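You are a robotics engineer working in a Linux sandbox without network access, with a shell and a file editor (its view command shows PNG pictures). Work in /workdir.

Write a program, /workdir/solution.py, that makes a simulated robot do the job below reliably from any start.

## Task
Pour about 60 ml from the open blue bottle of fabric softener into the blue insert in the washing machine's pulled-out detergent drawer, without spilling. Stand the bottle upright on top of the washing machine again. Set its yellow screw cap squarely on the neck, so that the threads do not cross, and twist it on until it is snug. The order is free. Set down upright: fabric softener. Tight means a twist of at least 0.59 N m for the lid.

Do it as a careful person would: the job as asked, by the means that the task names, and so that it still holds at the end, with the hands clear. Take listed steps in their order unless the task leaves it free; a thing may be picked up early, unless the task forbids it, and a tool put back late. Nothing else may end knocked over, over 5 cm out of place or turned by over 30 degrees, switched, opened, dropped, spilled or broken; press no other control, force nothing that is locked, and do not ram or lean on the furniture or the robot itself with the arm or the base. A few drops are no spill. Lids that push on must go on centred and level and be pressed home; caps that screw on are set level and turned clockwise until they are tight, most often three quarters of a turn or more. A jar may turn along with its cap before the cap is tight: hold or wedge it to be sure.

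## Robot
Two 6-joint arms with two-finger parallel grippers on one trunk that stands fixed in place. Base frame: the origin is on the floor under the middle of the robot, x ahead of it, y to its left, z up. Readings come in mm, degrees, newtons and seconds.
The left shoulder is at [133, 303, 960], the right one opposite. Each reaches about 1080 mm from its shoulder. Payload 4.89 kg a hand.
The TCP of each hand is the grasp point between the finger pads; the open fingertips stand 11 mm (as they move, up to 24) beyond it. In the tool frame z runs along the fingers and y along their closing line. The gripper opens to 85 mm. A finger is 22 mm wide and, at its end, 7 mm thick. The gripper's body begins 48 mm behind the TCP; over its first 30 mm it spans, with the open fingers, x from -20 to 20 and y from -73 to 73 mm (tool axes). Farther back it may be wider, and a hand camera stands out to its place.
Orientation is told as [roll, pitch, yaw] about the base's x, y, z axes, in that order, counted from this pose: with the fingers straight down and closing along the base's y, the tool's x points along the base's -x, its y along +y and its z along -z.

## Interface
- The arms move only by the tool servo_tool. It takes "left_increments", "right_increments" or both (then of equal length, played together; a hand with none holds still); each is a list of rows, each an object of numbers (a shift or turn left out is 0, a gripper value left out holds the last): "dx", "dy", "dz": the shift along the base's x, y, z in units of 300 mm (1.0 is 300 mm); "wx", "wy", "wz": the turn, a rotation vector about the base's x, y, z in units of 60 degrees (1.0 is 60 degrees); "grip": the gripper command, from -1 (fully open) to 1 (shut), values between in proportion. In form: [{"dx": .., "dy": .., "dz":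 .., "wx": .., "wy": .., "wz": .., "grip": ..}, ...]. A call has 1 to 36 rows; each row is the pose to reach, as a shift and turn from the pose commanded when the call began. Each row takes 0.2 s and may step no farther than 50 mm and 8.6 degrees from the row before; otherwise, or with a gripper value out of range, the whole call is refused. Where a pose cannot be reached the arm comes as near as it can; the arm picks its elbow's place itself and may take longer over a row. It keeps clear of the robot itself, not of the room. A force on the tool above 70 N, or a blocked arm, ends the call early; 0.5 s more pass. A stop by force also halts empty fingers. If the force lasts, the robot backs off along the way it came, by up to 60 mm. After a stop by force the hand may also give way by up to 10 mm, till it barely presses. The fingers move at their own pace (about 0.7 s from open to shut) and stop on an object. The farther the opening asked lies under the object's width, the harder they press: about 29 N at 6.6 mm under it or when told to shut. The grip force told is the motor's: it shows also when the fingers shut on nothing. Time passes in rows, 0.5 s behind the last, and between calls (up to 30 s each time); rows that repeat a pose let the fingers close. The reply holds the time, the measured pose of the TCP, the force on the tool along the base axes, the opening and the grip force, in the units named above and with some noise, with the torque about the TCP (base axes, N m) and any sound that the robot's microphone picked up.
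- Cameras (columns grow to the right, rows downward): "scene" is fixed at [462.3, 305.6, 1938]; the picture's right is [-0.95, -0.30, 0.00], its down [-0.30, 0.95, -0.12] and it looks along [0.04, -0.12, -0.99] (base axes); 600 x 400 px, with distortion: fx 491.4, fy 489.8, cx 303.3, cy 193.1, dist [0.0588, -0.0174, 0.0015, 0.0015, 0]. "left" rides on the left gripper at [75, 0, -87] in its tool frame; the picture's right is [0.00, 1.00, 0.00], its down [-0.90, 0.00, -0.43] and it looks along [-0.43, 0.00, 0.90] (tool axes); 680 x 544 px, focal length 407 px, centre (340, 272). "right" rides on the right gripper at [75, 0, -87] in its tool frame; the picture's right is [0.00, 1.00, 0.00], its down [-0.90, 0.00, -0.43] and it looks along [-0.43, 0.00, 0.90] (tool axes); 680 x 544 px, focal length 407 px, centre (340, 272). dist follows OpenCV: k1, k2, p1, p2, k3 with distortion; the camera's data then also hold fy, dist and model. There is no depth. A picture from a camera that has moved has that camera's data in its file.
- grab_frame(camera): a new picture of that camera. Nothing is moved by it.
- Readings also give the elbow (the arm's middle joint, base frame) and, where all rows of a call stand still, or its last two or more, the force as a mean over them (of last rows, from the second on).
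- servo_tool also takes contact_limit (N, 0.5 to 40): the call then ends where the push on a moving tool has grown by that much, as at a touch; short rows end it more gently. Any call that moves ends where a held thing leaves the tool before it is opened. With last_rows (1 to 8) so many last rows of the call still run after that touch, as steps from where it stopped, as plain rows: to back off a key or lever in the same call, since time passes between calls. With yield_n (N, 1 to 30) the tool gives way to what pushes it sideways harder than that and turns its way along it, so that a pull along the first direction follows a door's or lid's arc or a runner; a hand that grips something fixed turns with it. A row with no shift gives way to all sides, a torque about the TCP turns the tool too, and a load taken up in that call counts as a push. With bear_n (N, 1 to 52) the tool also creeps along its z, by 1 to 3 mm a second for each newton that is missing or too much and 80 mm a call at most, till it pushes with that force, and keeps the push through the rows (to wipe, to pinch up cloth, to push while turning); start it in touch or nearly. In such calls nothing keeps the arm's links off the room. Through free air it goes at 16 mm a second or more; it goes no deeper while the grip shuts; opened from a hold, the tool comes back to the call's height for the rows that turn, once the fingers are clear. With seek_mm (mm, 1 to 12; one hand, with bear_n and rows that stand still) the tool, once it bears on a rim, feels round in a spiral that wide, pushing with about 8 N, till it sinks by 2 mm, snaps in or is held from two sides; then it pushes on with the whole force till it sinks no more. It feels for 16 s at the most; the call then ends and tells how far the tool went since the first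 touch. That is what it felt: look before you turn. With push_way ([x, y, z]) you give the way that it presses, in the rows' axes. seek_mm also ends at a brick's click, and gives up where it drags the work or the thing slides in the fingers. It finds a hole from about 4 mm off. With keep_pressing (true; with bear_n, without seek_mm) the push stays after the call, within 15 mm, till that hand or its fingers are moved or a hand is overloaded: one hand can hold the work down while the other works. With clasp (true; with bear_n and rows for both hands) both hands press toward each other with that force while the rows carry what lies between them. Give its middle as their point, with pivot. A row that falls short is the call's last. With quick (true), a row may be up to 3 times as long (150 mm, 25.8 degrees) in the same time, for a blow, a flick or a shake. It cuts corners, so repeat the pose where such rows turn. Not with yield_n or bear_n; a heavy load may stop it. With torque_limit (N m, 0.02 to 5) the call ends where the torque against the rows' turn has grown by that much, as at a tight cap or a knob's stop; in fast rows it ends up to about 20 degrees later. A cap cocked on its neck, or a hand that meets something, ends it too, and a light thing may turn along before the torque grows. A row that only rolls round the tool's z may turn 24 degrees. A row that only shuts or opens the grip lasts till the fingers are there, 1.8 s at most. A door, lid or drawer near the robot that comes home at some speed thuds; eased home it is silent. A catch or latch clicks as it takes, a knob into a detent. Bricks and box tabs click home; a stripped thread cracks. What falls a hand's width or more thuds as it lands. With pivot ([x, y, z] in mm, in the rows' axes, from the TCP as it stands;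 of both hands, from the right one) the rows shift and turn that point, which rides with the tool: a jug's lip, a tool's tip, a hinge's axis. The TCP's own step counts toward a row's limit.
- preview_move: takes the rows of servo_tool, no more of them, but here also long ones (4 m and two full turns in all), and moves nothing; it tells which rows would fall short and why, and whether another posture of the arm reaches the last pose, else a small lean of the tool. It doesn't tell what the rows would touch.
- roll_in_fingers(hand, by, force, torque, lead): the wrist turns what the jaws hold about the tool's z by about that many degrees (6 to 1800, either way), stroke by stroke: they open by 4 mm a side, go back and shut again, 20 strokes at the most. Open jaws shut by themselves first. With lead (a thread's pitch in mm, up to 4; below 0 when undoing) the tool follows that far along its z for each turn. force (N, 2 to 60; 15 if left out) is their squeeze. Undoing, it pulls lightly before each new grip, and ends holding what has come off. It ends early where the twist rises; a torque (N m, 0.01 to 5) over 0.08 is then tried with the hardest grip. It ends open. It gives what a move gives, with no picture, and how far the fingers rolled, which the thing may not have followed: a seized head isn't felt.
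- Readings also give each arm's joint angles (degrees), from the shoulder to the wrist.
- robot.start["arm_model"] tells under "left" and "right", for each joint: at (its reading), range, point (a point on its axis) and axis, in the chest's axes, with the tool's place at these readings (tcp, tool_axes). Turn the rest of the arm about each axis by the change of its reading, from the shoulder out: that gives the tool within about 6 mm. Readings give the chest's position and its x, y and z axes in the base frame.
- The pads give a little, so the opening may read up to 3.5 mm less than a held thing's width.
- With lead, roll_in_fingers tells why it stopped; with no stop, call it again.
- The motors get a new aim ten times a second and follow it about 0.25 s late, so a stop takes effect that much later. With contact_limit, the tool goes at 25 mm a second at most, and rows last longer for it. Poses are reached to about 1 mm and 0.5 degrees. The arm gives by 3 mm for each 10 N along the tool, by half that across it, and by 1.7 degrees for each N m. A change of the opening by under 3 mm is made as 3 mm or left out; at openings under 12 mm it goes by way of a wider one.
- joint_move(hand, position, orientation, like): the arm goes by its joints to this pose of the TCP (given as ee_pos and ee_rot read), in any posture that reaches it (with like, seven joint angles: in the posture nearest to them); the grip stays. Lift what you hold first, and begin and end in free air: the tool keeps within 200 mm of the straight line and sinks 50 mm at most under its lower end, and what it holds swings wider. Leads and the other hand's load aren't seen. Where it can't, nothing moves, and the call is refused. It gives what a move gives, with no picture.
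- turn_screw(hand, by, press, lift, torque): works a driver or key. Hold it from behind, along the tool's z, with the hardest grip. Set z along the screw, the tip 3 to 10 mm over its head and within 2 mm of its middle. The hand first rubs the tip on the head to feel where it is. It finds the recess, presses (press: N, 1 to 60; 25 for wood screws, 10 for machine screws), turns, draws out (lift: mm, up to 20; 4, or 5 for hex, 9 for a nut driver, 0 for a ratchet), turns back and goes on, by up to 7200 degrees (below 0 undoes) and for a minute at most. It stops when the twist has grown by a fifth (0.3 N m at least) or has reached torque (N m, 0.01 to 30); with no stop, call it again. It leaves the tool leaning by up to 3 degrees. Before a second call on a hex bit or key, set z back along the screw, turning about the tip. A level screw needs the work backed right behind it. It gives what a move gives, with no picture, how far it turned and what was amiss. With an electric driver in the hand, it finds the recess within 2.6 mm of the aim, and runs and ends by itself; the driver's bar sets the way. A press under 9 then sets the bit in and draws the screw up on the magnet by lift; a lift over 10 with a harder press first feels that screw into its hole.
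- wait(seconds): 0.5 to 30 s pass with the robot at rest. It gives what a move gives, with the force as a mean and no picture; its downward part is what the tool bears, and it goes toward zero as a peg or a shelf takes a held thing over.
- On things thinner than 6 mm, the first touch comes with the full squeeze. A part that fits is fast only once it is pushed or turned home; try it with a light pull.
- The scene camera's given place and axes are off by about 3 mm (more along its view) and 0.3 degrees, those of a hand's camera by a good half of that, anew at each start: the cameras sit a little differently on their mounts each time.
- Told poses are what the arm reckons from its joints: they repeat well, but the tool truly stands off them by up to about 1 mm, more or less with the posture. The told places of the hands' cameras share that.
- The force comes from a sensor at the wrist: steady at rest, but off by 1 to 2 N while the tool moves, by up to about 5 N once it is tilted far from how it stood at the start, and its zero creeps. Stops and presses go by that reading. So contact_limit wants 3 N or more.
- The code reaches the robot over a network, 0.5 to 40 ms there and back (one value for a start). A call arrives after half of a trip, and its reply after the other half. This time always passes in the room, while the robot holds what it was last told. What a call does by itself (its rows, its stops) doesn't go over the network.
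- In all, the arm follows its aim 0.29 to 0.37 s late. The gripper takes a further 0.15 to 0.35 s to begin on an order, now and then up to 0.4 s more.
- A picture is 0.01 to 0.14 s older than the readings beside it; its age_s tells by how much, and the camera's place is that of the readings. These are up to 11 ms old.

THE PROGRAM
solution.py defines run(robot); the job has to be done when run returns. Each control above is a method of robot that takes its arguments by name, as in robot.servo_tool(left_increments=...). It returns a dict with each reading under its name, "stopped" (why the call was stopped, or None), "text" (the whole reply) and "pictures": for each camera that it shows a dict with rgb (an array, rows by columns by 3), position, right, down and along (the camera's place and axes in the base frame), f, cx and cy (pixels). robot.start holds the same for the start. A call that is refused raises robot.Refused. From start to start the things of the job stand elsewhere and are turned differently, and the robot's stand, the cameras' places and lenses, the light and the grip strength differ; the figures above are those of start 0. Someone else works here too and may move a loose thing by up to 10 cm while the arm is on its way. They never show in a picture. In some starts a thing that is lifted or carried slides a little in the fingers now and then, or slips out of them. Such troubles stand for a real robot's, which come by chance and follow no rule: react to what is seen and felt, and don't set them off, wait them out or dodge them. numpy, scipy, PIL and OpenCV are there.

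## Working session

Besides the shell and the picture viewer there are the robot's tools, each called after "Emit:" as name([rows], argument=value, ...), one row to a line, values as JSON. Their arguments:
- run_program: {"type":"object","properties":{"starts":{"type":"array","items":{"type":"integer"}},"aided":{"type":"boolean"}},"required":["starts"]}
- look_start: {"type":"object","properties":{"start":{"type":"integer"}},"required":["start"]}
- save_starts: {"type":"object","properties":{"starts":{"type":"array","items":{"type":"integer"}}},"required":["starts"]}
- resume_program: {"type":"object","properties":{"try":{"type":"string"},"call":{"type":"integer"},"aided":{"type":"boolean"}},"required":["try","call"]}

Start 0 reads:
time_s: 0.0
left_ee_pos: [347.2, 439.8, 1252.9]
left_ee_rot: [0.0, -0.1, 0.0]
left_contact_force: [0.0, 0.0, 0.0]
left_torque: [0.0, 0.0, 0.0]
left_finger_gap: 85.1
left_grasp_force: 0.1
left_joint angles: [-31.7, -28.5, 0.0, 94.2, 65.8, 90.0, -31.7]
left_elbow: [-109.0, 307.1, 1333.0]
right_ee_pos: [383.9, 52.1, 1224.0]
right_ee_rot: [0.0, 0.0, 0.0]
right_contact_force: [0.0, 0.0, 0.0]
right_torque: [0.0, 0.0, 0.0]
right_finger_gap: 85.1
right_grasp_force: 0.1
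right_joint angles: [42.0, 10.1, 0.0, 67.0, 77.1, 90.0, 42.0]
right_elbow: [111.0, -364.9, 1377.8]
chest position: [-0.2, 0.2, 960.1]
chest axes: [[1.0, -0.0002, 0.0], [0.0002, 1.0, 0.0], [0.0, 0.0, 1.0]]
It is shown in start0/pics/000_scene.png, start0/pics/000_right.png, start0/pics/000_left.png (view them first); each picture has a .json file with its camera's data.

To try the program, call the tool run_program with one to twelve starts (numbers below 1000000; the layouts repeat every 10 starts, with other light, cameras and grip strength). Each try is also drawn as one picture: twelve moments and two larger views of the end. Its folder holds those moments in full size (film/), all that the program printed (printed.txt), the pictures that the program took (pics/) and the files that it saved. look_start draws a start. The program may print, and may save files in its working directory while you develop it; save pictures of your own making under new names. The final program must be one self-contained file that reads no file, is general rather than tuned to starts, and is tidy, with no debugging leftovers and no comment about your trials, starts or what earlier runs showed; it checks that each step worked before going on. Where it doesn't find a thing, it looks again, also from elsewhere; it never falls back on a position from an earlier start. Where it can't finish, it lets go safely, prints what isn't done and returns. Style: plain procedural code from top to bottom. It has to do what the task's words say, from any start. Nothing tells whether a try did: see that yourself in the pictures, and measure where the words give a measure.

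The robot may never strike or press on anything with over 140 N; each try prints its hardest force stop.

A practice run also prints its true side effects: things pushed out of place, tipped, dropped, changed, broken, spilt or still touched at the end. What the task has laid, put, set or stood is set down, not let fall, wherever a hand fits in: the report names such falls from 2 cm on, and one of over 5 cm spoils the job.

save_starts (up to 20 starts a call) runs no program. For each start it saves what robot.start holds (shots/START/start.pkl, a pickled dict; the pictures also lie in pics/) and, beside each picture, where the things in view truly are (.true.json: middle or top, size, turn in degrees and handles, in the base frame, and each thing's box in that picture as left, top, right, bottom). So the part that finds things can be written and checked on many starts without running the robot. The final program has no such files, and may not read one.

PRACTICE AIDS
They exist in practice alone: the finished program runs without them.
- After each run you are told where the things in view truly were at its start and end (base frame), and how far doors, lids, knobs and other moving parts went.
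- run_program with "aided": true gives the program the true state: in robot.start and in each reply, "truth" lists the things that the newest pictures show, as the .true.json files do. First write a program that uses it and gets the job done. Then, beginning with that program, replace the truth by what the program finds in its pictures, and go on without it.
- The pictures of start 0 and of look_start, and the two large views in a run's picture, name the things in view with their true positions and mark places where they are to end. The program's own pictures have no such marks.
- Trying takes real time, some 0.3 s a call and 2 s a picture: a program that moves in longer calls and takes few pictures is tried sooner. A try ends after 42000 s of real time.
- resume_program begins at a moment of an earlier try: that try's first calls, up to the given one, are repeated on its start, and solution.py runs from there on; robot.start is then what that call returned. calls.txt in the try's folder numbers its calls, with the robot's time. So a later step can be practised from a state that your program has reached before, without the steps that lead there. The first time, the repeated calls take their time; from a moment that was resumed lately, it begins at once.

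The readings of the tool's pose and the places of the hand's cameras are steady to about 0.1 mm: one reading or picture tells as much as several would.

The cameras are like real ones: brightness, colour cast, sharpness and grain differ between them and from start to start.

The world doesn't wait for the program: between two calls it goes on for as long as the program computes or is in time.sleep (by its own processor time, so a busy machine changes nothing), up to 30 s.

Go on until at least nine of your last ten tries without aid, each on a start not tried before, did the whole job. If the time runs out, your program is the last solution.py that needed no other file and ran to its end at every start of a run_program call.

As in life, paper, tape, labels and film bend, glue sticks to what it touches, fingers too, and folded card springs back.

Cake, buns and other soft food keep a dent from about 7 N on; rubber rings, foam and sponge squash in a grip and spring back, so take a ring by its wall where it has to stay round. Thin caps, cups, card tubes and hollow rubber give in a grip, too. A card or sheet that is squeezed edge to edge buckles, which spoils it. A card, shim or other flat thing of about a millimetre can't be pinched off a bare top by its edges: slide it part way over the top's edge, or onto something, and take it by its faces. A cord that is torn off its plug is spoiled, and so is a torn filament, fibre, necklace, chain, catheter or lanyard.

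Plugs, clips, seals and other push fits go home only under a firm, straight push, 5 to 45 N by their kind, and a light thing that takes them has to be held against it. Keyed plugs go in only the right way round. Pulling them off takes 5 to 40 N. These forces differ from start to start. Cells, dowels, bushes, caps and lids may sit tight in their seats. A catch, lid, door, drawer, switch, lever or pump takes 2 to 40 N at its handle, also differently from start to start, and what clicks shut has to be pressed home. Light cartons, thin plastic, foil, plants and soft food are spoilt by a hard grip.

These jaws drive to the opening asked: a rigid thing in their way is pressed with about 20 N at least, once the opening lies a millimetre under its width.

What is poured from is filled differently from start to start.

```bash
cd /workdir; ls -laR . | head -50; cat start0/pics/*.json; nproc; free -g; python3 -c "import cv2, numpy, scipy; print(cv2.__version__, numpy.__version__, scipy.__version__)"; python3 --version
```

```text
.:
total 16
drwxr-xr-x  4 agent agent 4096 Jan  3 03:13 .
drwxr-xr-x 22 root  root  4096 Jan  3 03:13 ..
drwxr-xr-x  2 agent agent 4096 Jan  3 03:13 pics
drwxr-xr-x  3 agent agent 4096 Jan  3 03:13 start0

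./pics:
total 8
drwxr-xr-x 2 agent agent 4096 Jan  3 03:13 .
drwxr-xr-x 4 agent agent 4096 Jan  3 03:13 ..

./start0:
total 12
drwxr-xr-x 3 agent agent 4096 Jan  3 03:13 .
drwxr-xr-x 4 agent agent 4096 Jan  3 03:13 ..
drwxr-xr-x 2 agent agent 4096 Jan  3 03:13 pics

./start0/pics:
total 1284
drwxr-xr-x 2 agent agent   4096 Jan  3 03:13 .
drwxr-xr-x 3 agent agent   4096 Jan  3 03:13 ..
-rw-r--r-- 1 agent agent    192 Jan  1  1970 000_left.json
-rw-r--r-- 1 agent agent 439860 Jan  1  1970 000_left.png
-rw-r--r-- 1 agent agent    190 Jan  1  1970 000_right.json
-rw-r--r-- 1 agent agent 506812 Jan  1  1970 000_right.png
-rw-r--r-- 1 agent agent    273 Jan  1  1970 000_scene.json
-rw-r--r-- 1 agent agent 343524 Jan  1  1970 000_scene.png
{"position": [271.8, 440.0, 1339.8], "right": [0.0004, 1.0, 0.0015], "down": [0.9026, -0.001, 0.4305], "along": [0.4305, 0.0011, -0.9026], "f": 407.4, "cx": 340.0, "cy": 272.0, "age_s": 0.084}{"position": [310.0, 52.4, 1311.1], "right": [0.0011, 1.0, 0.0012], "down": [0.903, -0.0016, 0.4296], "along": [0.4296, 0.0006, -0.903], "f": 407.4, "cx": 340.0, "cy": 272.0, "age_s": 0.086}{"position": [462.3, 305.6, 1938.0], "right": [-0.9543, -0.2988, 0.0], "down": [-0.2965, 0.947, -0.1236], "along": [0.0369, -0.118, -0.9923], "f": 491.4, "cx": 303.3, "cy": 193.1, "fy": 489.8, "dist": [0.0588, -0.0174, 0.0015, 0.0015, 0], "model": "radial", "age_s": 0.088}2
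               total        used        free      shared  buff/cache   available
Mem:               3           0           3           0           0           3
Swap:              0           0           0
4.12.0 2.3.5 1.16.1
Python 3.13.15
```

View /workdir/start0/pics/000_scene.png

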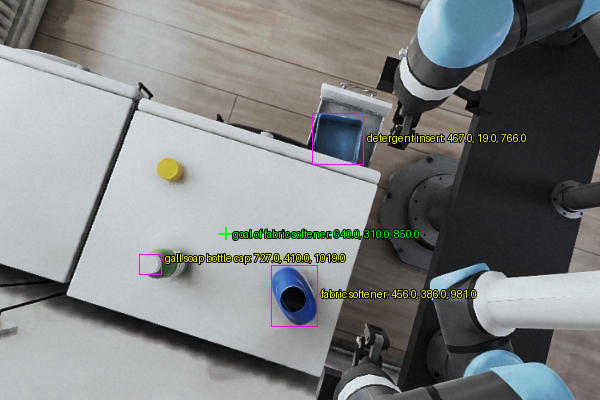

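View /workdir/start0/pics/000_right.png

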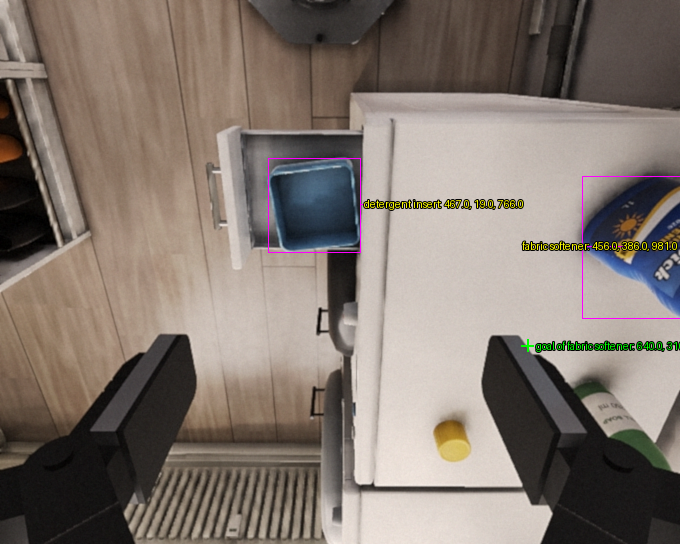

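View /workdir/start0/pics/000_left.png

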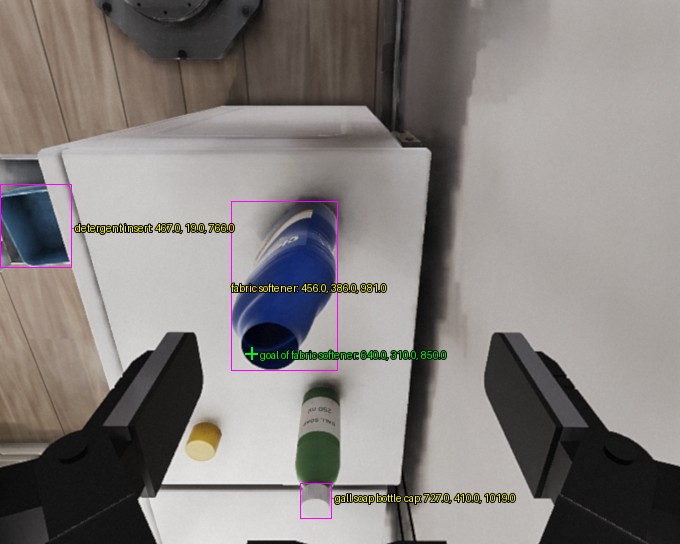

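Emit:
save_starts(starts=[0,1,2,3,4,5,6,7,8,9,10,11,12,13,14,15,16,17,18,19])

```text
shots/0: start.pkl, pics/000_scene.true.json, pics/000_right.true.json, pics/000_left.true.json
shots/1: start.pkl, pics/000_scene.true.json, pics/000_right.true.json, pics/000_left.true.json
shots/2: start.pkl, pics/000_scene.true.json, pics/000_right.true.json, pics/000_left.true.json
shots/3: start.pkl, pics/000_scene.true.json, pics/000_right.true.json, pics/000_left.true.json
shots/4: start.pkl, pics/000_scene.true.json, pics/000_right.true.json, pics/000_left.true.json
shots/5: start.pkl, pics/000_scene.true.json, pics/000_right.true.json, pics/000_left.true.json
shots/6: start.pkl, pics/000_scene.true.json, pics/000_right.true.json, pics/000_left.true.json
shots/7: start.pkl, pics/000_scene.true.json, pics/000_right.true.json, pics/000_left.true.json
shots/8: start.pkl, pics/000_scene.true.json, pics/000_right.true.json, pics/000_left.true.json
shots/9: start.pkl, pics/000_scene.true.json, pics/000_right.true.json, pics/000_left.true.json
shots/10: start.pkl, pics/000_scene.true.json, pics/000_right.true.json, pics/000_left.true.json
shots/11: start.pkl, pics/000_scene.true.json, pics/000_right.true.json, pics/000_left.true.json
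shots/12: start.pkl, pics/000_scene.true.json, pics/000_right.true.json, pics/000_left.true.json
shots/13: start.pkl, pics/000_scene.true.json, pics/000_right.true.json, pics/000_left.true.json
shots/14: start.pkl, pics/000_scene.true.json, pics/000_right.true.json, pics/000_left.true.json
shots/15: start.pkl, pics/000_scene.true.json, pics/000_right.true.json, pics/000_left.true.json
shots/16: start.pkl, pics/000_scene.true.json, pics/000_right.true.json, pics/000_left.true.json
shots/17: start.pkl, pics/000_scene.true.json, pics/000_right.true.json, pics/000_left.true.json
shots/18: start.pkl, pics/000_scene.true.json, pics/000_right.true.json, pics/000_left.true.json
shots/19: start.pkl, pics/000_scene.true.json, pics/000_right.true.json, pics/000_left.true.json
```

```bash
cd /workdir; ls -R shots/0; for f in shots/0/pics/*.true.json; do echo $f; cat $f; echo; done; python3 -c "
import pickle,pprint
s=pickle.load(open('shots/0/start.pkl','rb'))
for k,v in s.items():
    if k=='pictures':
        for c,p in v.items():
            print(c,{a:(b if a!='rgb' else b.shape) for a,b in p.items()})
    else:
        print(k); pprint.pprint(v,width=200)
"
```

```text
shots/0:
pics
start.pkl

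shots/0/pics:
000_left.json
000_left.png
000_left.true.json
000_right.json
000_right.png
000_right.true.json
000_scene.json
000_scene.png
000_scene.true.json
shots/0/pics/000_left.true.json
{"time_s": 0.0, "things": [{"name": "fabric softener", "centre": [456.0, 386.0, 981.0], "size": [112.0, 66.0, 263.0], "yaw": -44.0, "tilt": 0, "foot_top_z": [850.0, 1113.0], "box": [231, 201, 337, 370]}, {"name": "detergent insert", "centre": [467.0, 19.0, 766.0], "size": [110.0, 110.0, 50.0], "yaw": -173.0, "tilt": 0, "foot_top_z": [741.0, 791.0], "box": [0, 184, 71, 267]}, {"name": "washing machine top", "top": [640.0, 310.0, 850.0], "size": [360.0, 520.0], "yaw": -90.0}, {"name": "gall soap bottle cap", "centre": [727.0, 410.0, 1019.0], "size": [35.0, 35.0, 20.0], "yaw": -90.0, "tilt": 0, "foot_top_z": [1009.0, 1029.0], "box": [300, 483, 331, 518]}]}
shots/0/pics/000_right.true.json
{"time_s": 0.0, "things": [{"name": "fabric softener", "centre": [456.0, 386.0, 981.0], "size": [112.0, 66.0, 263.0], "yaw": -44.0, "tilt": 0, "foot_top_z": [850.0, 1113.0], "box": [582, 176, 680, 318]}, {"name": "detergent insert", "centre": [467.0, 19.0, 766.0], "size": [110.0, 110.0, 50.0], "yaw": -173.0, "tilt": 0, "foot_top_z": [741.0, 791.0], "box": [268, 158, 360, 252]}, {"name": "washing machine top", "top": [640.0, 310.0, 850.0], "size": [360.0, 520.0], "yaw": -90.0}, {"name": "gall soap bottle cap", "centre": [727.0, 410.0, 1019.0], "size": [35.0, 35.0, 20.0], "yaw": -90.0, "tilt": 0, "foot_top_z": [1009.0, 1029.0]}]}
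shots/0/pics/000_scene.true.json
{"time_s": 0.0, "things": [{"name": "fabric softener", "centre": [456.0, 386.0, 981.0], "size": [112.0, 66.0, 263.0], "yaw": -44.0, "tilt": 0, "foot_top_z": [850.0, 1113.0], "box": [271, 265, 317, 326]}, {"name": "detergent insert", "centre": [467.0, 19.0, 766.0], "size": [110.0, 110.0, 50.0], "yaw": -173.0, "tilt": 0, "foot_top_z": [741.0, 791.0], "box": [312, 113, 363, 164]}, {"name": "washing machine top", "top": [640.0, 310.0, 850.0], "size": [360.0, 520.0], "yaw": -90.0}, {"name": "gall soap bottle cap", "centre": [727.0, 410.0, 1019.0], "size": [35.0, 35.0, 20.0], "yaw": -90.0, "tilt": 0, "foot_top_z": [1009.0, 1029.0], "box": [139, 254, 161, 274]}]}
stopped
None
text
('time_s: 0.0\n'
 'left_ee_pos: [347.2, 439.8, 1252.9]\n'
 'left_ee_rot: [0.0, -0.1, 0.0]\n'
 'left_contact_force: [0.0, 0.0, 0.0]\n'
 'left_torque: [0.0, 0.0, 0.0]\n'
 'left_finger_gap: 85.1\n'
 'left_grasp_force: 0.1\n'
 'left_joint angles: [-31.7, -28.5, 0.0, 94.2, 65.8, 90.0, -31.7]\n'
 'left_elbow: [-109.0, 307.1, 1333.0]\n'
 'right_ee_pos: [383.9, 52.1, 1224.0]\n'
 'right_ee_rot: [0.0, 0.0, 0.0]\n'
 'right_contact_force: [0.0, 0.0, 0.0]\n'
 'right_torque: [0.0, 0.0, 0.0]\n'
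 'right_finger_gap: 85.1\n'
 'right_grasp_force: 0.1\n'
 'right_joint angles: [42.0, 10.1, 0.0, 67.0, 77.1, 90.0, 42.0]\n'
 'right_elbow: [111.0, -364.9, 1377.8]\n'
 'chest position: [-0.2, 0.2, 960.1]\n'
 'chest axes: [[1.0, -0.0002, 0.0], [0.0002, 1.0, 0.0], [0.0, 0.0, 1.0]]')
time_s
0.0
left_ee_pos
[347.2, 439.8, 1252.9]
left_ee_rot
[0.0, -0.1, 0.0]
left_contact_force
[0.0, 0.0, 0.0]
left_torque
[0.0, 0.0, 0.0]
left_finger_gap
85.1
left_grasp_force
0.1
left_joint angles
[-31.7, -28.5, 0.0, 94.2, 65.8, 90.0, -31.7]
left_elbow
[-109.0, 307.1, 1333.0]
right_ee_pos
[383.9, 52.1, 1224.0]
right_ee_rot
[0.0, 0.0, 0.0]
right_contact_force
[0.0, 0.0, 0.0]
right_torque
[0.0, 0.0, 0.0]
right_finger_gap
85.1
right_grasp_force
0.1
right_joint angles
[42.0, 10.1, 0.0, 67.0, 77.1, 90.0, 42.0]
right_elbow
[111.0, -364.9, 1377.8]
chest position
[-0.2, 0.2, 960.1]
chest axes
[[1.0, -0.0002, 0.0], [0.0002, 1.0, 0.0], [0.0, 0.0, 1.0]]
scene {'position': array([ 462.3,  305.6, 1938. ]), 'right': array([-0.9543, -0.2988,  0.    ]), 'down': array([-0.2965,  0.947 , -0.1236]), 'along': array([ 0.0369, -0.118 , -0.9923]), 'f': 491.4, 'cx': 303.3, 'cy': 193.1, 'fy': 489.8, 'dist': array([ 0.0588, -0.0174,  0.0015,  0.0015,  0.    ]), 'model': 'radial', 'age_s': 0.088, 'rgb': (400, 600, 3)}
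right {'position': array([ 310. ,   52.4, 1311.1]), 'right': array([0.0011, 1.    , 0.0012]), 'down': array([ 0.903 , -0.0016,  0.4296]), 'along': array([ 4.296e-01,  6.000e-04, -9.030e-01]), 'f': 407.4, 'cx': 340.0, 'cy': 272.0, 'age_s': 0.086, 'rgb': (544, 680, 3)}
left {'position': array([ 271.8,  440. , 1339.8]), 'right': array([4.0e-04, 1.0e+00, 1.5e-03]), 'down': array([ 0.9026, -0.001 ,  0.4305]), 'along': array([ 0.4305,  0.0011, -0.9026]), 'f': 407.4, 'cx': 340.0, 'cy': 272.0, 'age_s': 0.084, 'rgb': (544, 680, 3)}
arm_model
{'left': {'at': [-31.74, -28.52, 0.0, 94.23, 65.79, 90.0, -31.71],
          'axis': [[0.0, 0.0, -1.0], [-0.5261, 0.8504, 0.0], [0.0, 0.0, 0.0], [-0.5261, 0.8504, 0.0], [0.5261, -0.8504, 0.0], [0.8504, 0.5261, 0.0014], [-0.0012, -0.0008, 1.0]],
          'point': [[60.0, 420.0, 0.0], [132.6, 302.6, 0.0], [132.6, 302.6, 0.0], [-108.9, 307.3, 373.4], [195.0, 495.3, 534.6], [261.8, 387.3, 534.6], [347.0, 440.0, 434.8]],
          'range': [[-170.0, 170.0], [-95.0, 112.0], [0.0, 0.0], [2.0, 164.0], [-66.0, 273.0], [-170.0, 170.0], [-175.0, 175.0]],
          'slides': [False, False, False, False, False, False, False],
          'tcp': [347.1, 440.1, 292.7],
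          'tool_axes': [[-1.0, -0.0007, -0.0012], [-0.0007, 1.0, 0.0008], [0.0012, 0.0008, -1.0]]},
 'right': {'at': [42.01, 10.12, 0.0, 66.97, 77.12, 89.99, 42.01],
           'axis': [[0.0, 0.0, 1.0], [-0.6692, 0.7431, 0.0], [0.0, 0.0, 0.0], [-0.6692, 0.7431, 0.0], [0.6692, -0.7431, 0.0], [-0.7431, -0.6692, -0.0004], [0.0002, 0.0004, -1.0]],
           'point': [[60.0, -420.0, 0.0], [-32.3, -317.5, 0.0], [-32.3, -317.5, 0.0], [110.8, -364.8, 418.4], [394.8, -109.1, 505.9], [309.8, -14.7, 505.9], [384.1, 52.2, 406.0]],
           'range': [[-170.0, 170.0], [-95.0, 112.0], [0.0, 0.0], [2.0, 164.0], [-66.0, 273.0], [-170.0, 170.0], [-175.0, 175.0]],
           'slides': [False, False, False, False, False, False, False],
           'tcp': [384.1, 52.3, 263.9],
           'tool_axes': [[-1.0, 0.0, -0.0002], [0.0, 1.0, 0.0004], [0.0002, 0.0004, -1.0]]}}
```

```bash
cd /workdir; mkdir -p dev; cat > dev/ov.py <<'E'
import pickle, json, numpy as np, cv2
from PIL import Image
for i in range(20):
    s=pickle.load(open(f'shots/{i}/start.pkl','rb'))
    t={}
    for c in ['scene','left','right']:
        for th in json.load(open(f'shots/{i}/pics/000_{c}.true.json'))['things']:
            t[th['name']]=th
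    print(i,'L',s['left_ee_pos'],s['left_ee_rot'],'R',s['right_ee_pos'],s['right_ee_rot'],'chest',s['chest position'],'cam',s['pictures']['scene']['position'], s['pictures']['scene']['along'], s['pictures']['left']['f'],s['pictures']['left']['rgb'].shape)
    for k,v in t.items():
        print('    ',k,v.get('centre',v.get('top')),v['size'],v['yaw'],v.get('foot_top_z'))
for cam in ['scene','left','right']:
    ims=[pickle.load(open(f'shots/{i}/start.pkl','rb'))['pictures'][cam]['rgb'] for i in range(12)]
    ims=[cv2.resize(a,(600,400 if cam=='scene' else 480)) for a in ims]
    Image.fromarray(np.vstack([np.hstack(ims[r*3:r*3+3]) for r in range(4)])).save(f'dev/ov_{cam}.png')
E
python3 dev/ov.py
```

```text
0 L [347.2, 439.8, 1252.9] [0.0, -0.1, 0.0] R [383.9, 52.1, 1224.0] [0.0, 0.0, 0.0] chest [-0.2, 0.2, 960.1] cam [ 462.3  305.6 1938. ] [ 0.0369 -0.118  -0.9923] 407.4 (544, 680, 3)
     fabric softener [456.0, 386.0, 981.0] [112.0, 66.0, 263.0] -44.0 [850.0, 1113.0]
     detergent insert [467.0, 19.0, 766.0] [110.0, 110.0, 50.0] -173.0 [741.0, 791.0]
     washing machine top [640.0, 310.0, 850.0] [360.0, 520.0] -90.0 None
     gall soap bottle cap [727.0, 410.0, 1019.0] [35.0, 35.0, 20.0] -90.0 [1009.0, 1029.0]
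1 L [424.6, 414.5, 1259.2] [0.0, 0.0, 0.0] R [383.5, -58.2, 1223.7] [0.0, 0.0, 0.0] chest [0.0, 0.2, 960.1] cam [ 640.1  191.1 1958.4] [-0.1193 -0.056  -0.9913] 407.4 (544, 680, 3)
     fabric softener [568.0, 220.0, 981.0] [112.0, 66.0, 263.0] -100.0 [850.0, 1113.0]
     detergent insert [454.0, -8.0, 766.0] [110.0, 110.0, 50.0] 0.0 [741.0, 791.0]
     washing machine top [640.0, 310.0, 850.0] [360.0, 520.0] -90.0 None
     gall soap bottle cap [672.0, 410.0, 1019.0] [35.0, 35.0, 20.0] -90.0 [1009.0, 1029.0]
     gall soap bottle [672.0, 410.0, 938.0] [60.0, 60.0, 176.0] -90.0 [850.0, 1026.0]
2 L [377.8, 286.7, 1296.2] [0.0, 0.1, -0.1] R [387.9, -11.5, 1223.9] [0.0, 0.0, 0.0] chest [0.1, 0.1, 960.0] cam [ 463.5  230.9 1949.2] [ 0.0591 -0.0525 -0.9969] 407.4 (544, 680, 3)
     fabric softener [497.0, 192.0, 981.0] [112.0, 66.0, 263.0] -97.0 [850.0, 1113.0]
     detergent insert [455.0, 15.0, 766.0] [110.0, 110.0, 50.0] 40.0 [741.0, 791.0]
     washing machine top [640.0, 310.0, 850.0] [360.0, 520.0] -90.0 None
3 L [393.7, 399.4, 1284.6] [-0.1, 0.1, 0.0] R [386.1, -39.0, 1285.7] [-0.1, 0.0, 0.0] chest [-0.1, -0.0, 960.2] cam [ 698.2  260.6 1948. ] [-0.1432 -0.054  -0.9882] 407.4 (544, 680, 3)
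     fabric softener [701.0, 348.0, 981.0] [112.0, 66.0, 263.0] -5.0 [850.0, 1113.0]
     detergent insert [526.0, -4.0, 766.0] [110.0, 110.0, 50.0] 90.0 [741.0, 791.0]
     washing machine top [690.0, 310.0, 850.0] [360.0, 520.0] -90.0 None
4 L [328.7, 342.2, 1320.5] [0.0, -0.1, 0.0] R [387.9, -5.7, 1224.0] [0.0, 0.0, 0.0] chest [-0.0, 0.1, 959.9] cam [ 435.2  404.6 1922.8] [ 0.0363 -0.2297 -0.9726] 407.4 (544, 680, 3)
     fabric softener [527.0, 337.0, 981.0] [112.0, 66.0, 263.0] 127.0 [850.0, 1113.0]
     detergent insert [504.0, -8.0, 766.0] [110.0, 110.0, 50.0] 0.0 [741.0, 791.0]
     washing machine top [690.0, 310.0, 850.0] [360.0, 520.0] -90.0 None
5 L [402.5, 251.0, 1272.3] [-0.1, -0.1, 0.0] R [384.8, -48.7, 1280.0] [0.0, 0.0, 0.0] chest [-0.1, 0.1, 960.0] cam [ 865.4  295.3 1899.2] [-0.3709 -0.0949 -0.9238] 407.4 (544, 680, 3)
     fabric softener [571.0, 129.0, 981.0] [112.0, 66.0, 263.0] 14.0 [850.0, 1113.0]
     detergent insert [454.0, -8.0, 766.0] [110.0, 110.0, 50.0] 0.0 [741.0, 791.0]
     washing machine top [640.0, 310.0, 850.0] [360.0, 520.0] -90.0 None
     gall soap bottle cap [674.0, 410.0, 1019.0] [35.0, 35.0, 20.0] -90.0 [1009.0, 1029.0]
6 L [346.4, 324.0, 1319.9] [-0.1, -0.1, 0.1] R [387.6, 3.6, 1224.1] [0.0, 0.0, 0.0] chest [0.0, -0.0, 959.9] cam [ 615.5  331.3 1948.2] [-0.0554 -0.1946 -0.9793] 407.4 (544, 680, 3)
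     fabric softener [560.0, 230.0, 981.0] [112.0, 66.0, 263.0] 173.0 [850.0, 1113.0]
     detergent insert [500.0, 18.0, 766.0] [110.0, 110.0, 50.0] -23.0 [741.0, 791.0]
     washing machine top [690.0, 310.0, 850.0] [360.0, 520.0] -90.0 None
7 L [347.3, 173.4, 1283.0] [-0.1, -0.1, 0.0] R [351.2, -164.5, 1284.2] [0.0, 0.0, 0.0] chest [-0.3, 0.1, 959.9] cam [ 716.6   92.  2292.6] [-0.1551 -0.1303 -0.9793] 407.4 (544, 680, 3)
     fabric softener [744.0, 77.0, 981.0] [112.0, 66.0, 263.0] -115.0 [850.0, 1113.0]
     detergent insert [329.0, -100.0, 766.0] [110.0, 110.0, 50.0] -148.0 [741.0, 791.0]
     washing machine top [672.0, -21.0, 850.0] [360.0, 520.0] -135.0 None
8 L [413.5, 377.8, 1287.6] [0.0, -0.1, 0.0] R [386.6, 27.7, 1224.4] [0.0, 0.0, 0.0] chest [0.2, 0.0, 960.1] cam [ 523.4  412.9 2288.2] [-0.0261 -0.1834 -0.9827] 407.4 (544, 680, 3)
     fabric softener [466.0, 274.0, 981.0] [112.0, 66.0, 263.0] 13.0 [850.0, 1113.0]
     detergent insert [397.0, 39.0, 766.0] [110.0, 110.0, 50.0] 169.0 [741.0, 791.0]
     washing machine top [590.0, 310.0, 850.0] [360.0, 520.0] -90.0 None
     gall soap bottle cap [740.0, 475.0, 1019.0] [35.0, 35.0, 20.0] -90.0 [1009.0, 1029.0]
9 L [433.2, 431.4, 1281.3] [0.1, -0.3, -0.1] R [386.6, -30.0, 1224.9] [0.1, -0.1, 0.0] chest [0.0, -0.0, 960.0] cam [ 367.8  426.4 2278.8] [ 0.0383 -0.1724 -0.9843] 407.4 (544, 680, 3)
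     fabric softener [521.0, 347.0, 981.0] [112.0, 66.0, 263.0] 179.0 [850.0, 1113.0]
     detergent insert [454.0, -8.0, 766.0] [110.0, 110.0, 50.0] 0.0 [741.0, 791.0]
     washing machine top [640.0, 310.0, 850.0] [360.0, 520.0] -90.0 None
10 L [358.5, 430.9, 1258.8] [0.0, -0.1, -0.1] R [387.4, 22.7, 1224.4] [0.1, 0.0, 0.0] chest [0.1, -0.1, 960.0] cam [ 491.9  336.4 2290.7] [ 0.0052 -0.1316 -0.9913] 407.4 (544, 680, 3)
     fabric softener [456.0, 386.0, 981.0] [112.0, 66.0, 263.0] -44.0 [850.0, 1113.0]
     detergent insert [467.0, 19.0, 766.0] [110.0, 110.0, 50.0] -173.0 [741.0, 791.0]
     washing machine top [640.0, 310.0, 850.0] [360.0, 520.0] -90.0 None
     gall soap bottle cap [727.0, 410.0, 1019.0] [35.0, 35.0, 20.0] -90.0 [1009.0, 1029.0]
11 L [390.9, 401.2, 1314.1] [0.0, 0.0, -0.1] R [387.1, -24.2, 1224.0] [0.0, 0.0, 0.0] chest [-0.2, -0.1, 959.8] cam [ 782.2  317.7 1926.1] [-0.2983 -0.0753 -0.9515] 407.4 (544, 680, 3)
     fabric softener [568.0, 220.0, 981.0] [112.0, 66.0, 263.0] -100.0 [850.0, 1113.0]
     detergent insert [454.0, -8.0, 766.0] [110.0, 110.0, 50.0] 0.0 [741.0, 791.0]
     washing machine top [640.0, 310.0, 850.0] [360.0, 520.0] -90.0 None
     gall soap bottle cap [672.0, 410.0, 1019.0] [35.0, 35.0, 20.0] -90.0 [1009.0, 1029.0]
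12 L [361.0, 307.4, 1335.6] [0.0, -0.1, -0.1] R [381.0, -73.2, 1224.6] [0.0, -0.1, 0.0] chest [0.1, -0.0, 960.0] cam [ 466.1  243.  1945.8] [ 0.0497 -0.066  -0.9966] 407.4 (544, 680, 3)
     fabric softener [497.0, 192.0, 981.0] [112.0, 66.0, 263.0] -97.0 [850.0, 1113.0]
     detergent insert [455.0, 15.0, 766.0] [110.0, 110.0, 50.0] 40.0 [741.0, 791.0]
     washing machine top [640.0, 310.0, 850.0] [360.0, 520.0] -90.0 None
13 L [405.1, 387.0, 1274.1] [0.0, 0.0, 0.0] R [385.1, -47.8, 1254.0] [0.0, 0.0, -0.1] chest [-0.1, 0.0, 960.0] cam [ 824.6  285.8 2283.4] [-0.2022 -0.0463 -0.9782] 407.4 (544, 680, 3)
     fabric softener [701.0, 348.0, 981.0] [112.0, 66.0, 263.0] -5.0 [850.0, 1113.0]
     detergent insert [526.0, -4.0, 766.0] [110.0, 110.0, 50.0] 90.0 [741.0, 791.0]
     washing machine top [690.0, 310.0, 850.0] [360.0, 520.0] -90.0 None
14 L [366.2, 424.3, 1264.1] [0.0, 0.0, 0.0] R [387.7, 9.6, 1224.1] [0.0, -0.1, -0.1] chest [0.0, -0.2, 960.0] cam [ 456.4  350.4 1938.3] [ 0.0739 -0.1508 -0.9858] 407.4 (544, 680, 3)
     fabric softener [527.0, 337.0, 981.0] [112.0, 66.0, 263.0] 127.0 [850.0, 1113.0]
     detergent insert [504.0, -8.0, 766.0] [110.0, 110.0, 50.0] 0.0 [741.0, 791.0]
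     washing machine top [690.0, 310.0, 850.0] [360.0, 520.0] -90.0 None
     gall soap bottle cap [722.0, 410.0, 1019.0] [35.0, 35.0, 20.0] -90.0 [1009.0, 1029.0]
15 L [404.0, 248.7, 1267.2] [0.0, 0.0, 0.0] R [382.4, -66.5, 1267.4] [0.0, -0.1, 0.0] chest [-0.0, -0.0, 959.9] cam [ 577.4   75.5 1948.2] [-0.0917  0.0367 -0.9951] 407.4 (544, 680, 3)
     fabric softener [571.0, 129.0, 981.0] [112.0, 66.0, 263.0] 14.0 [850.0, 1113.0]
     detergent insert [454.0, -8.0, 766.0] [110.0, 110.0, 50.0] 0.0 [741.0, 791.0]
     washing machine top [640.0, 310.0, 850.0] [360.0, 520.0] -90.0 None
     gall soap bottle cap [674.0, 410.0, 1019.0] [35.0, 35.0, 20.0] -90.0 [1009.0, 1029.0]
16 L [451.9, 331.7, 1267.9] [0.0, 0.0, 0.0] R [387.1, -26.3, 1255.5] [0.0, 0.0, -0.1] chest [-0.0, -0.1, 959.9] cam [ 926.8  299.9 1891.7] [-0.3979 -0.0821 -0.9138] 407.4 (544, 680, 3)
     fabric softener [560.0, 230.0, 981.0] [112.0, 66.0, 263.0] 173.0 [850.0, 1113.0]
     detergent insert [500.0, 18.0, 766.0] [110.0, 110.0, 50.0] -23.0 [741.0, 791.0]
     washing machine top [690.0, 310.0, 850.0] [360.0, 520.0] -90.0 None
17 L [350.6, 166.8, 1335.3] [-0.1, 0.1, 0.1] R [355.1, -155.7, 1329.3] [-0.1, -0.1, 0.1] chest [-0.1, 0.1, 960.1] cam [ 700.7  139.4 1924.5] [-0.2015 -0.208  -0.9572] 407.4 (544, 680, 3)
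     fabric softener [744.0, 77.0, 981.0] [112.0, 66.0, 263.0] -115.0 [850.0, 1113.0]
     detergent insert [329.0, -100.0, 766.0] [110.0, 110.0, 50.0] -148.0 [741.0, 791.0]
     washing machine top [672.0, -21.0, 850.0] [360.0, 520.0] -135.0 None
18 L [386.2, 406.2, 1246.1] [0.0, 0.0, 0.0] R [387.2, -16.2, 1224.7] [0.0, -0.1, 0.0] chest [0.0, -0.0, 960.1] cam [ 355.7  370.1 2284.8] [ 0.0188 -0.1444 -0.9893] 407.4 (544, 680, 3)
     fabric softener [466.0, 274.0, 981.0] [112.0, 66.0, 263.0] 13.0 [850.0, 1113.0]
     detergent insert [397.0, 39.0, 766.0] [110.0, 110.0, 50.0] 169.0 [741.0, 791.0]
     washing machine top [590.0, 310.0, 850.0] [360.0, 520.0] -90.0 None
     gall soap bottle cap [740.0, 475.0, 1019.0] [35.0, 35.0, 20.0] -90.0 [1009.0, 1029.0]
19 L [354.7, 315.0, 1329.9] [0.0, 0.0, 0.0] R [387.9, 14.9, 1223.9] [0.0, 0.0, -0.1] chest [-0.0, 0.1, 960.0] cam [ 452.8  452.3 2284.1] [ 0.0171 -0.1682 -0.9856] 407.4 (544, 680, 3)
     fabric softener [521.0, 347.0, 981.0] [112.0, 66.0, 263.0] 179.0 [850.0, 1113.0]
     detergent insert [454.0, -8.0, 766.0] [110.0, 110.0, 50.0] 0.0 [741.0, 791.0]
     washing machine top [640.0, 310.0, 850.0] [360.0, 520.0] -90.0 None
```

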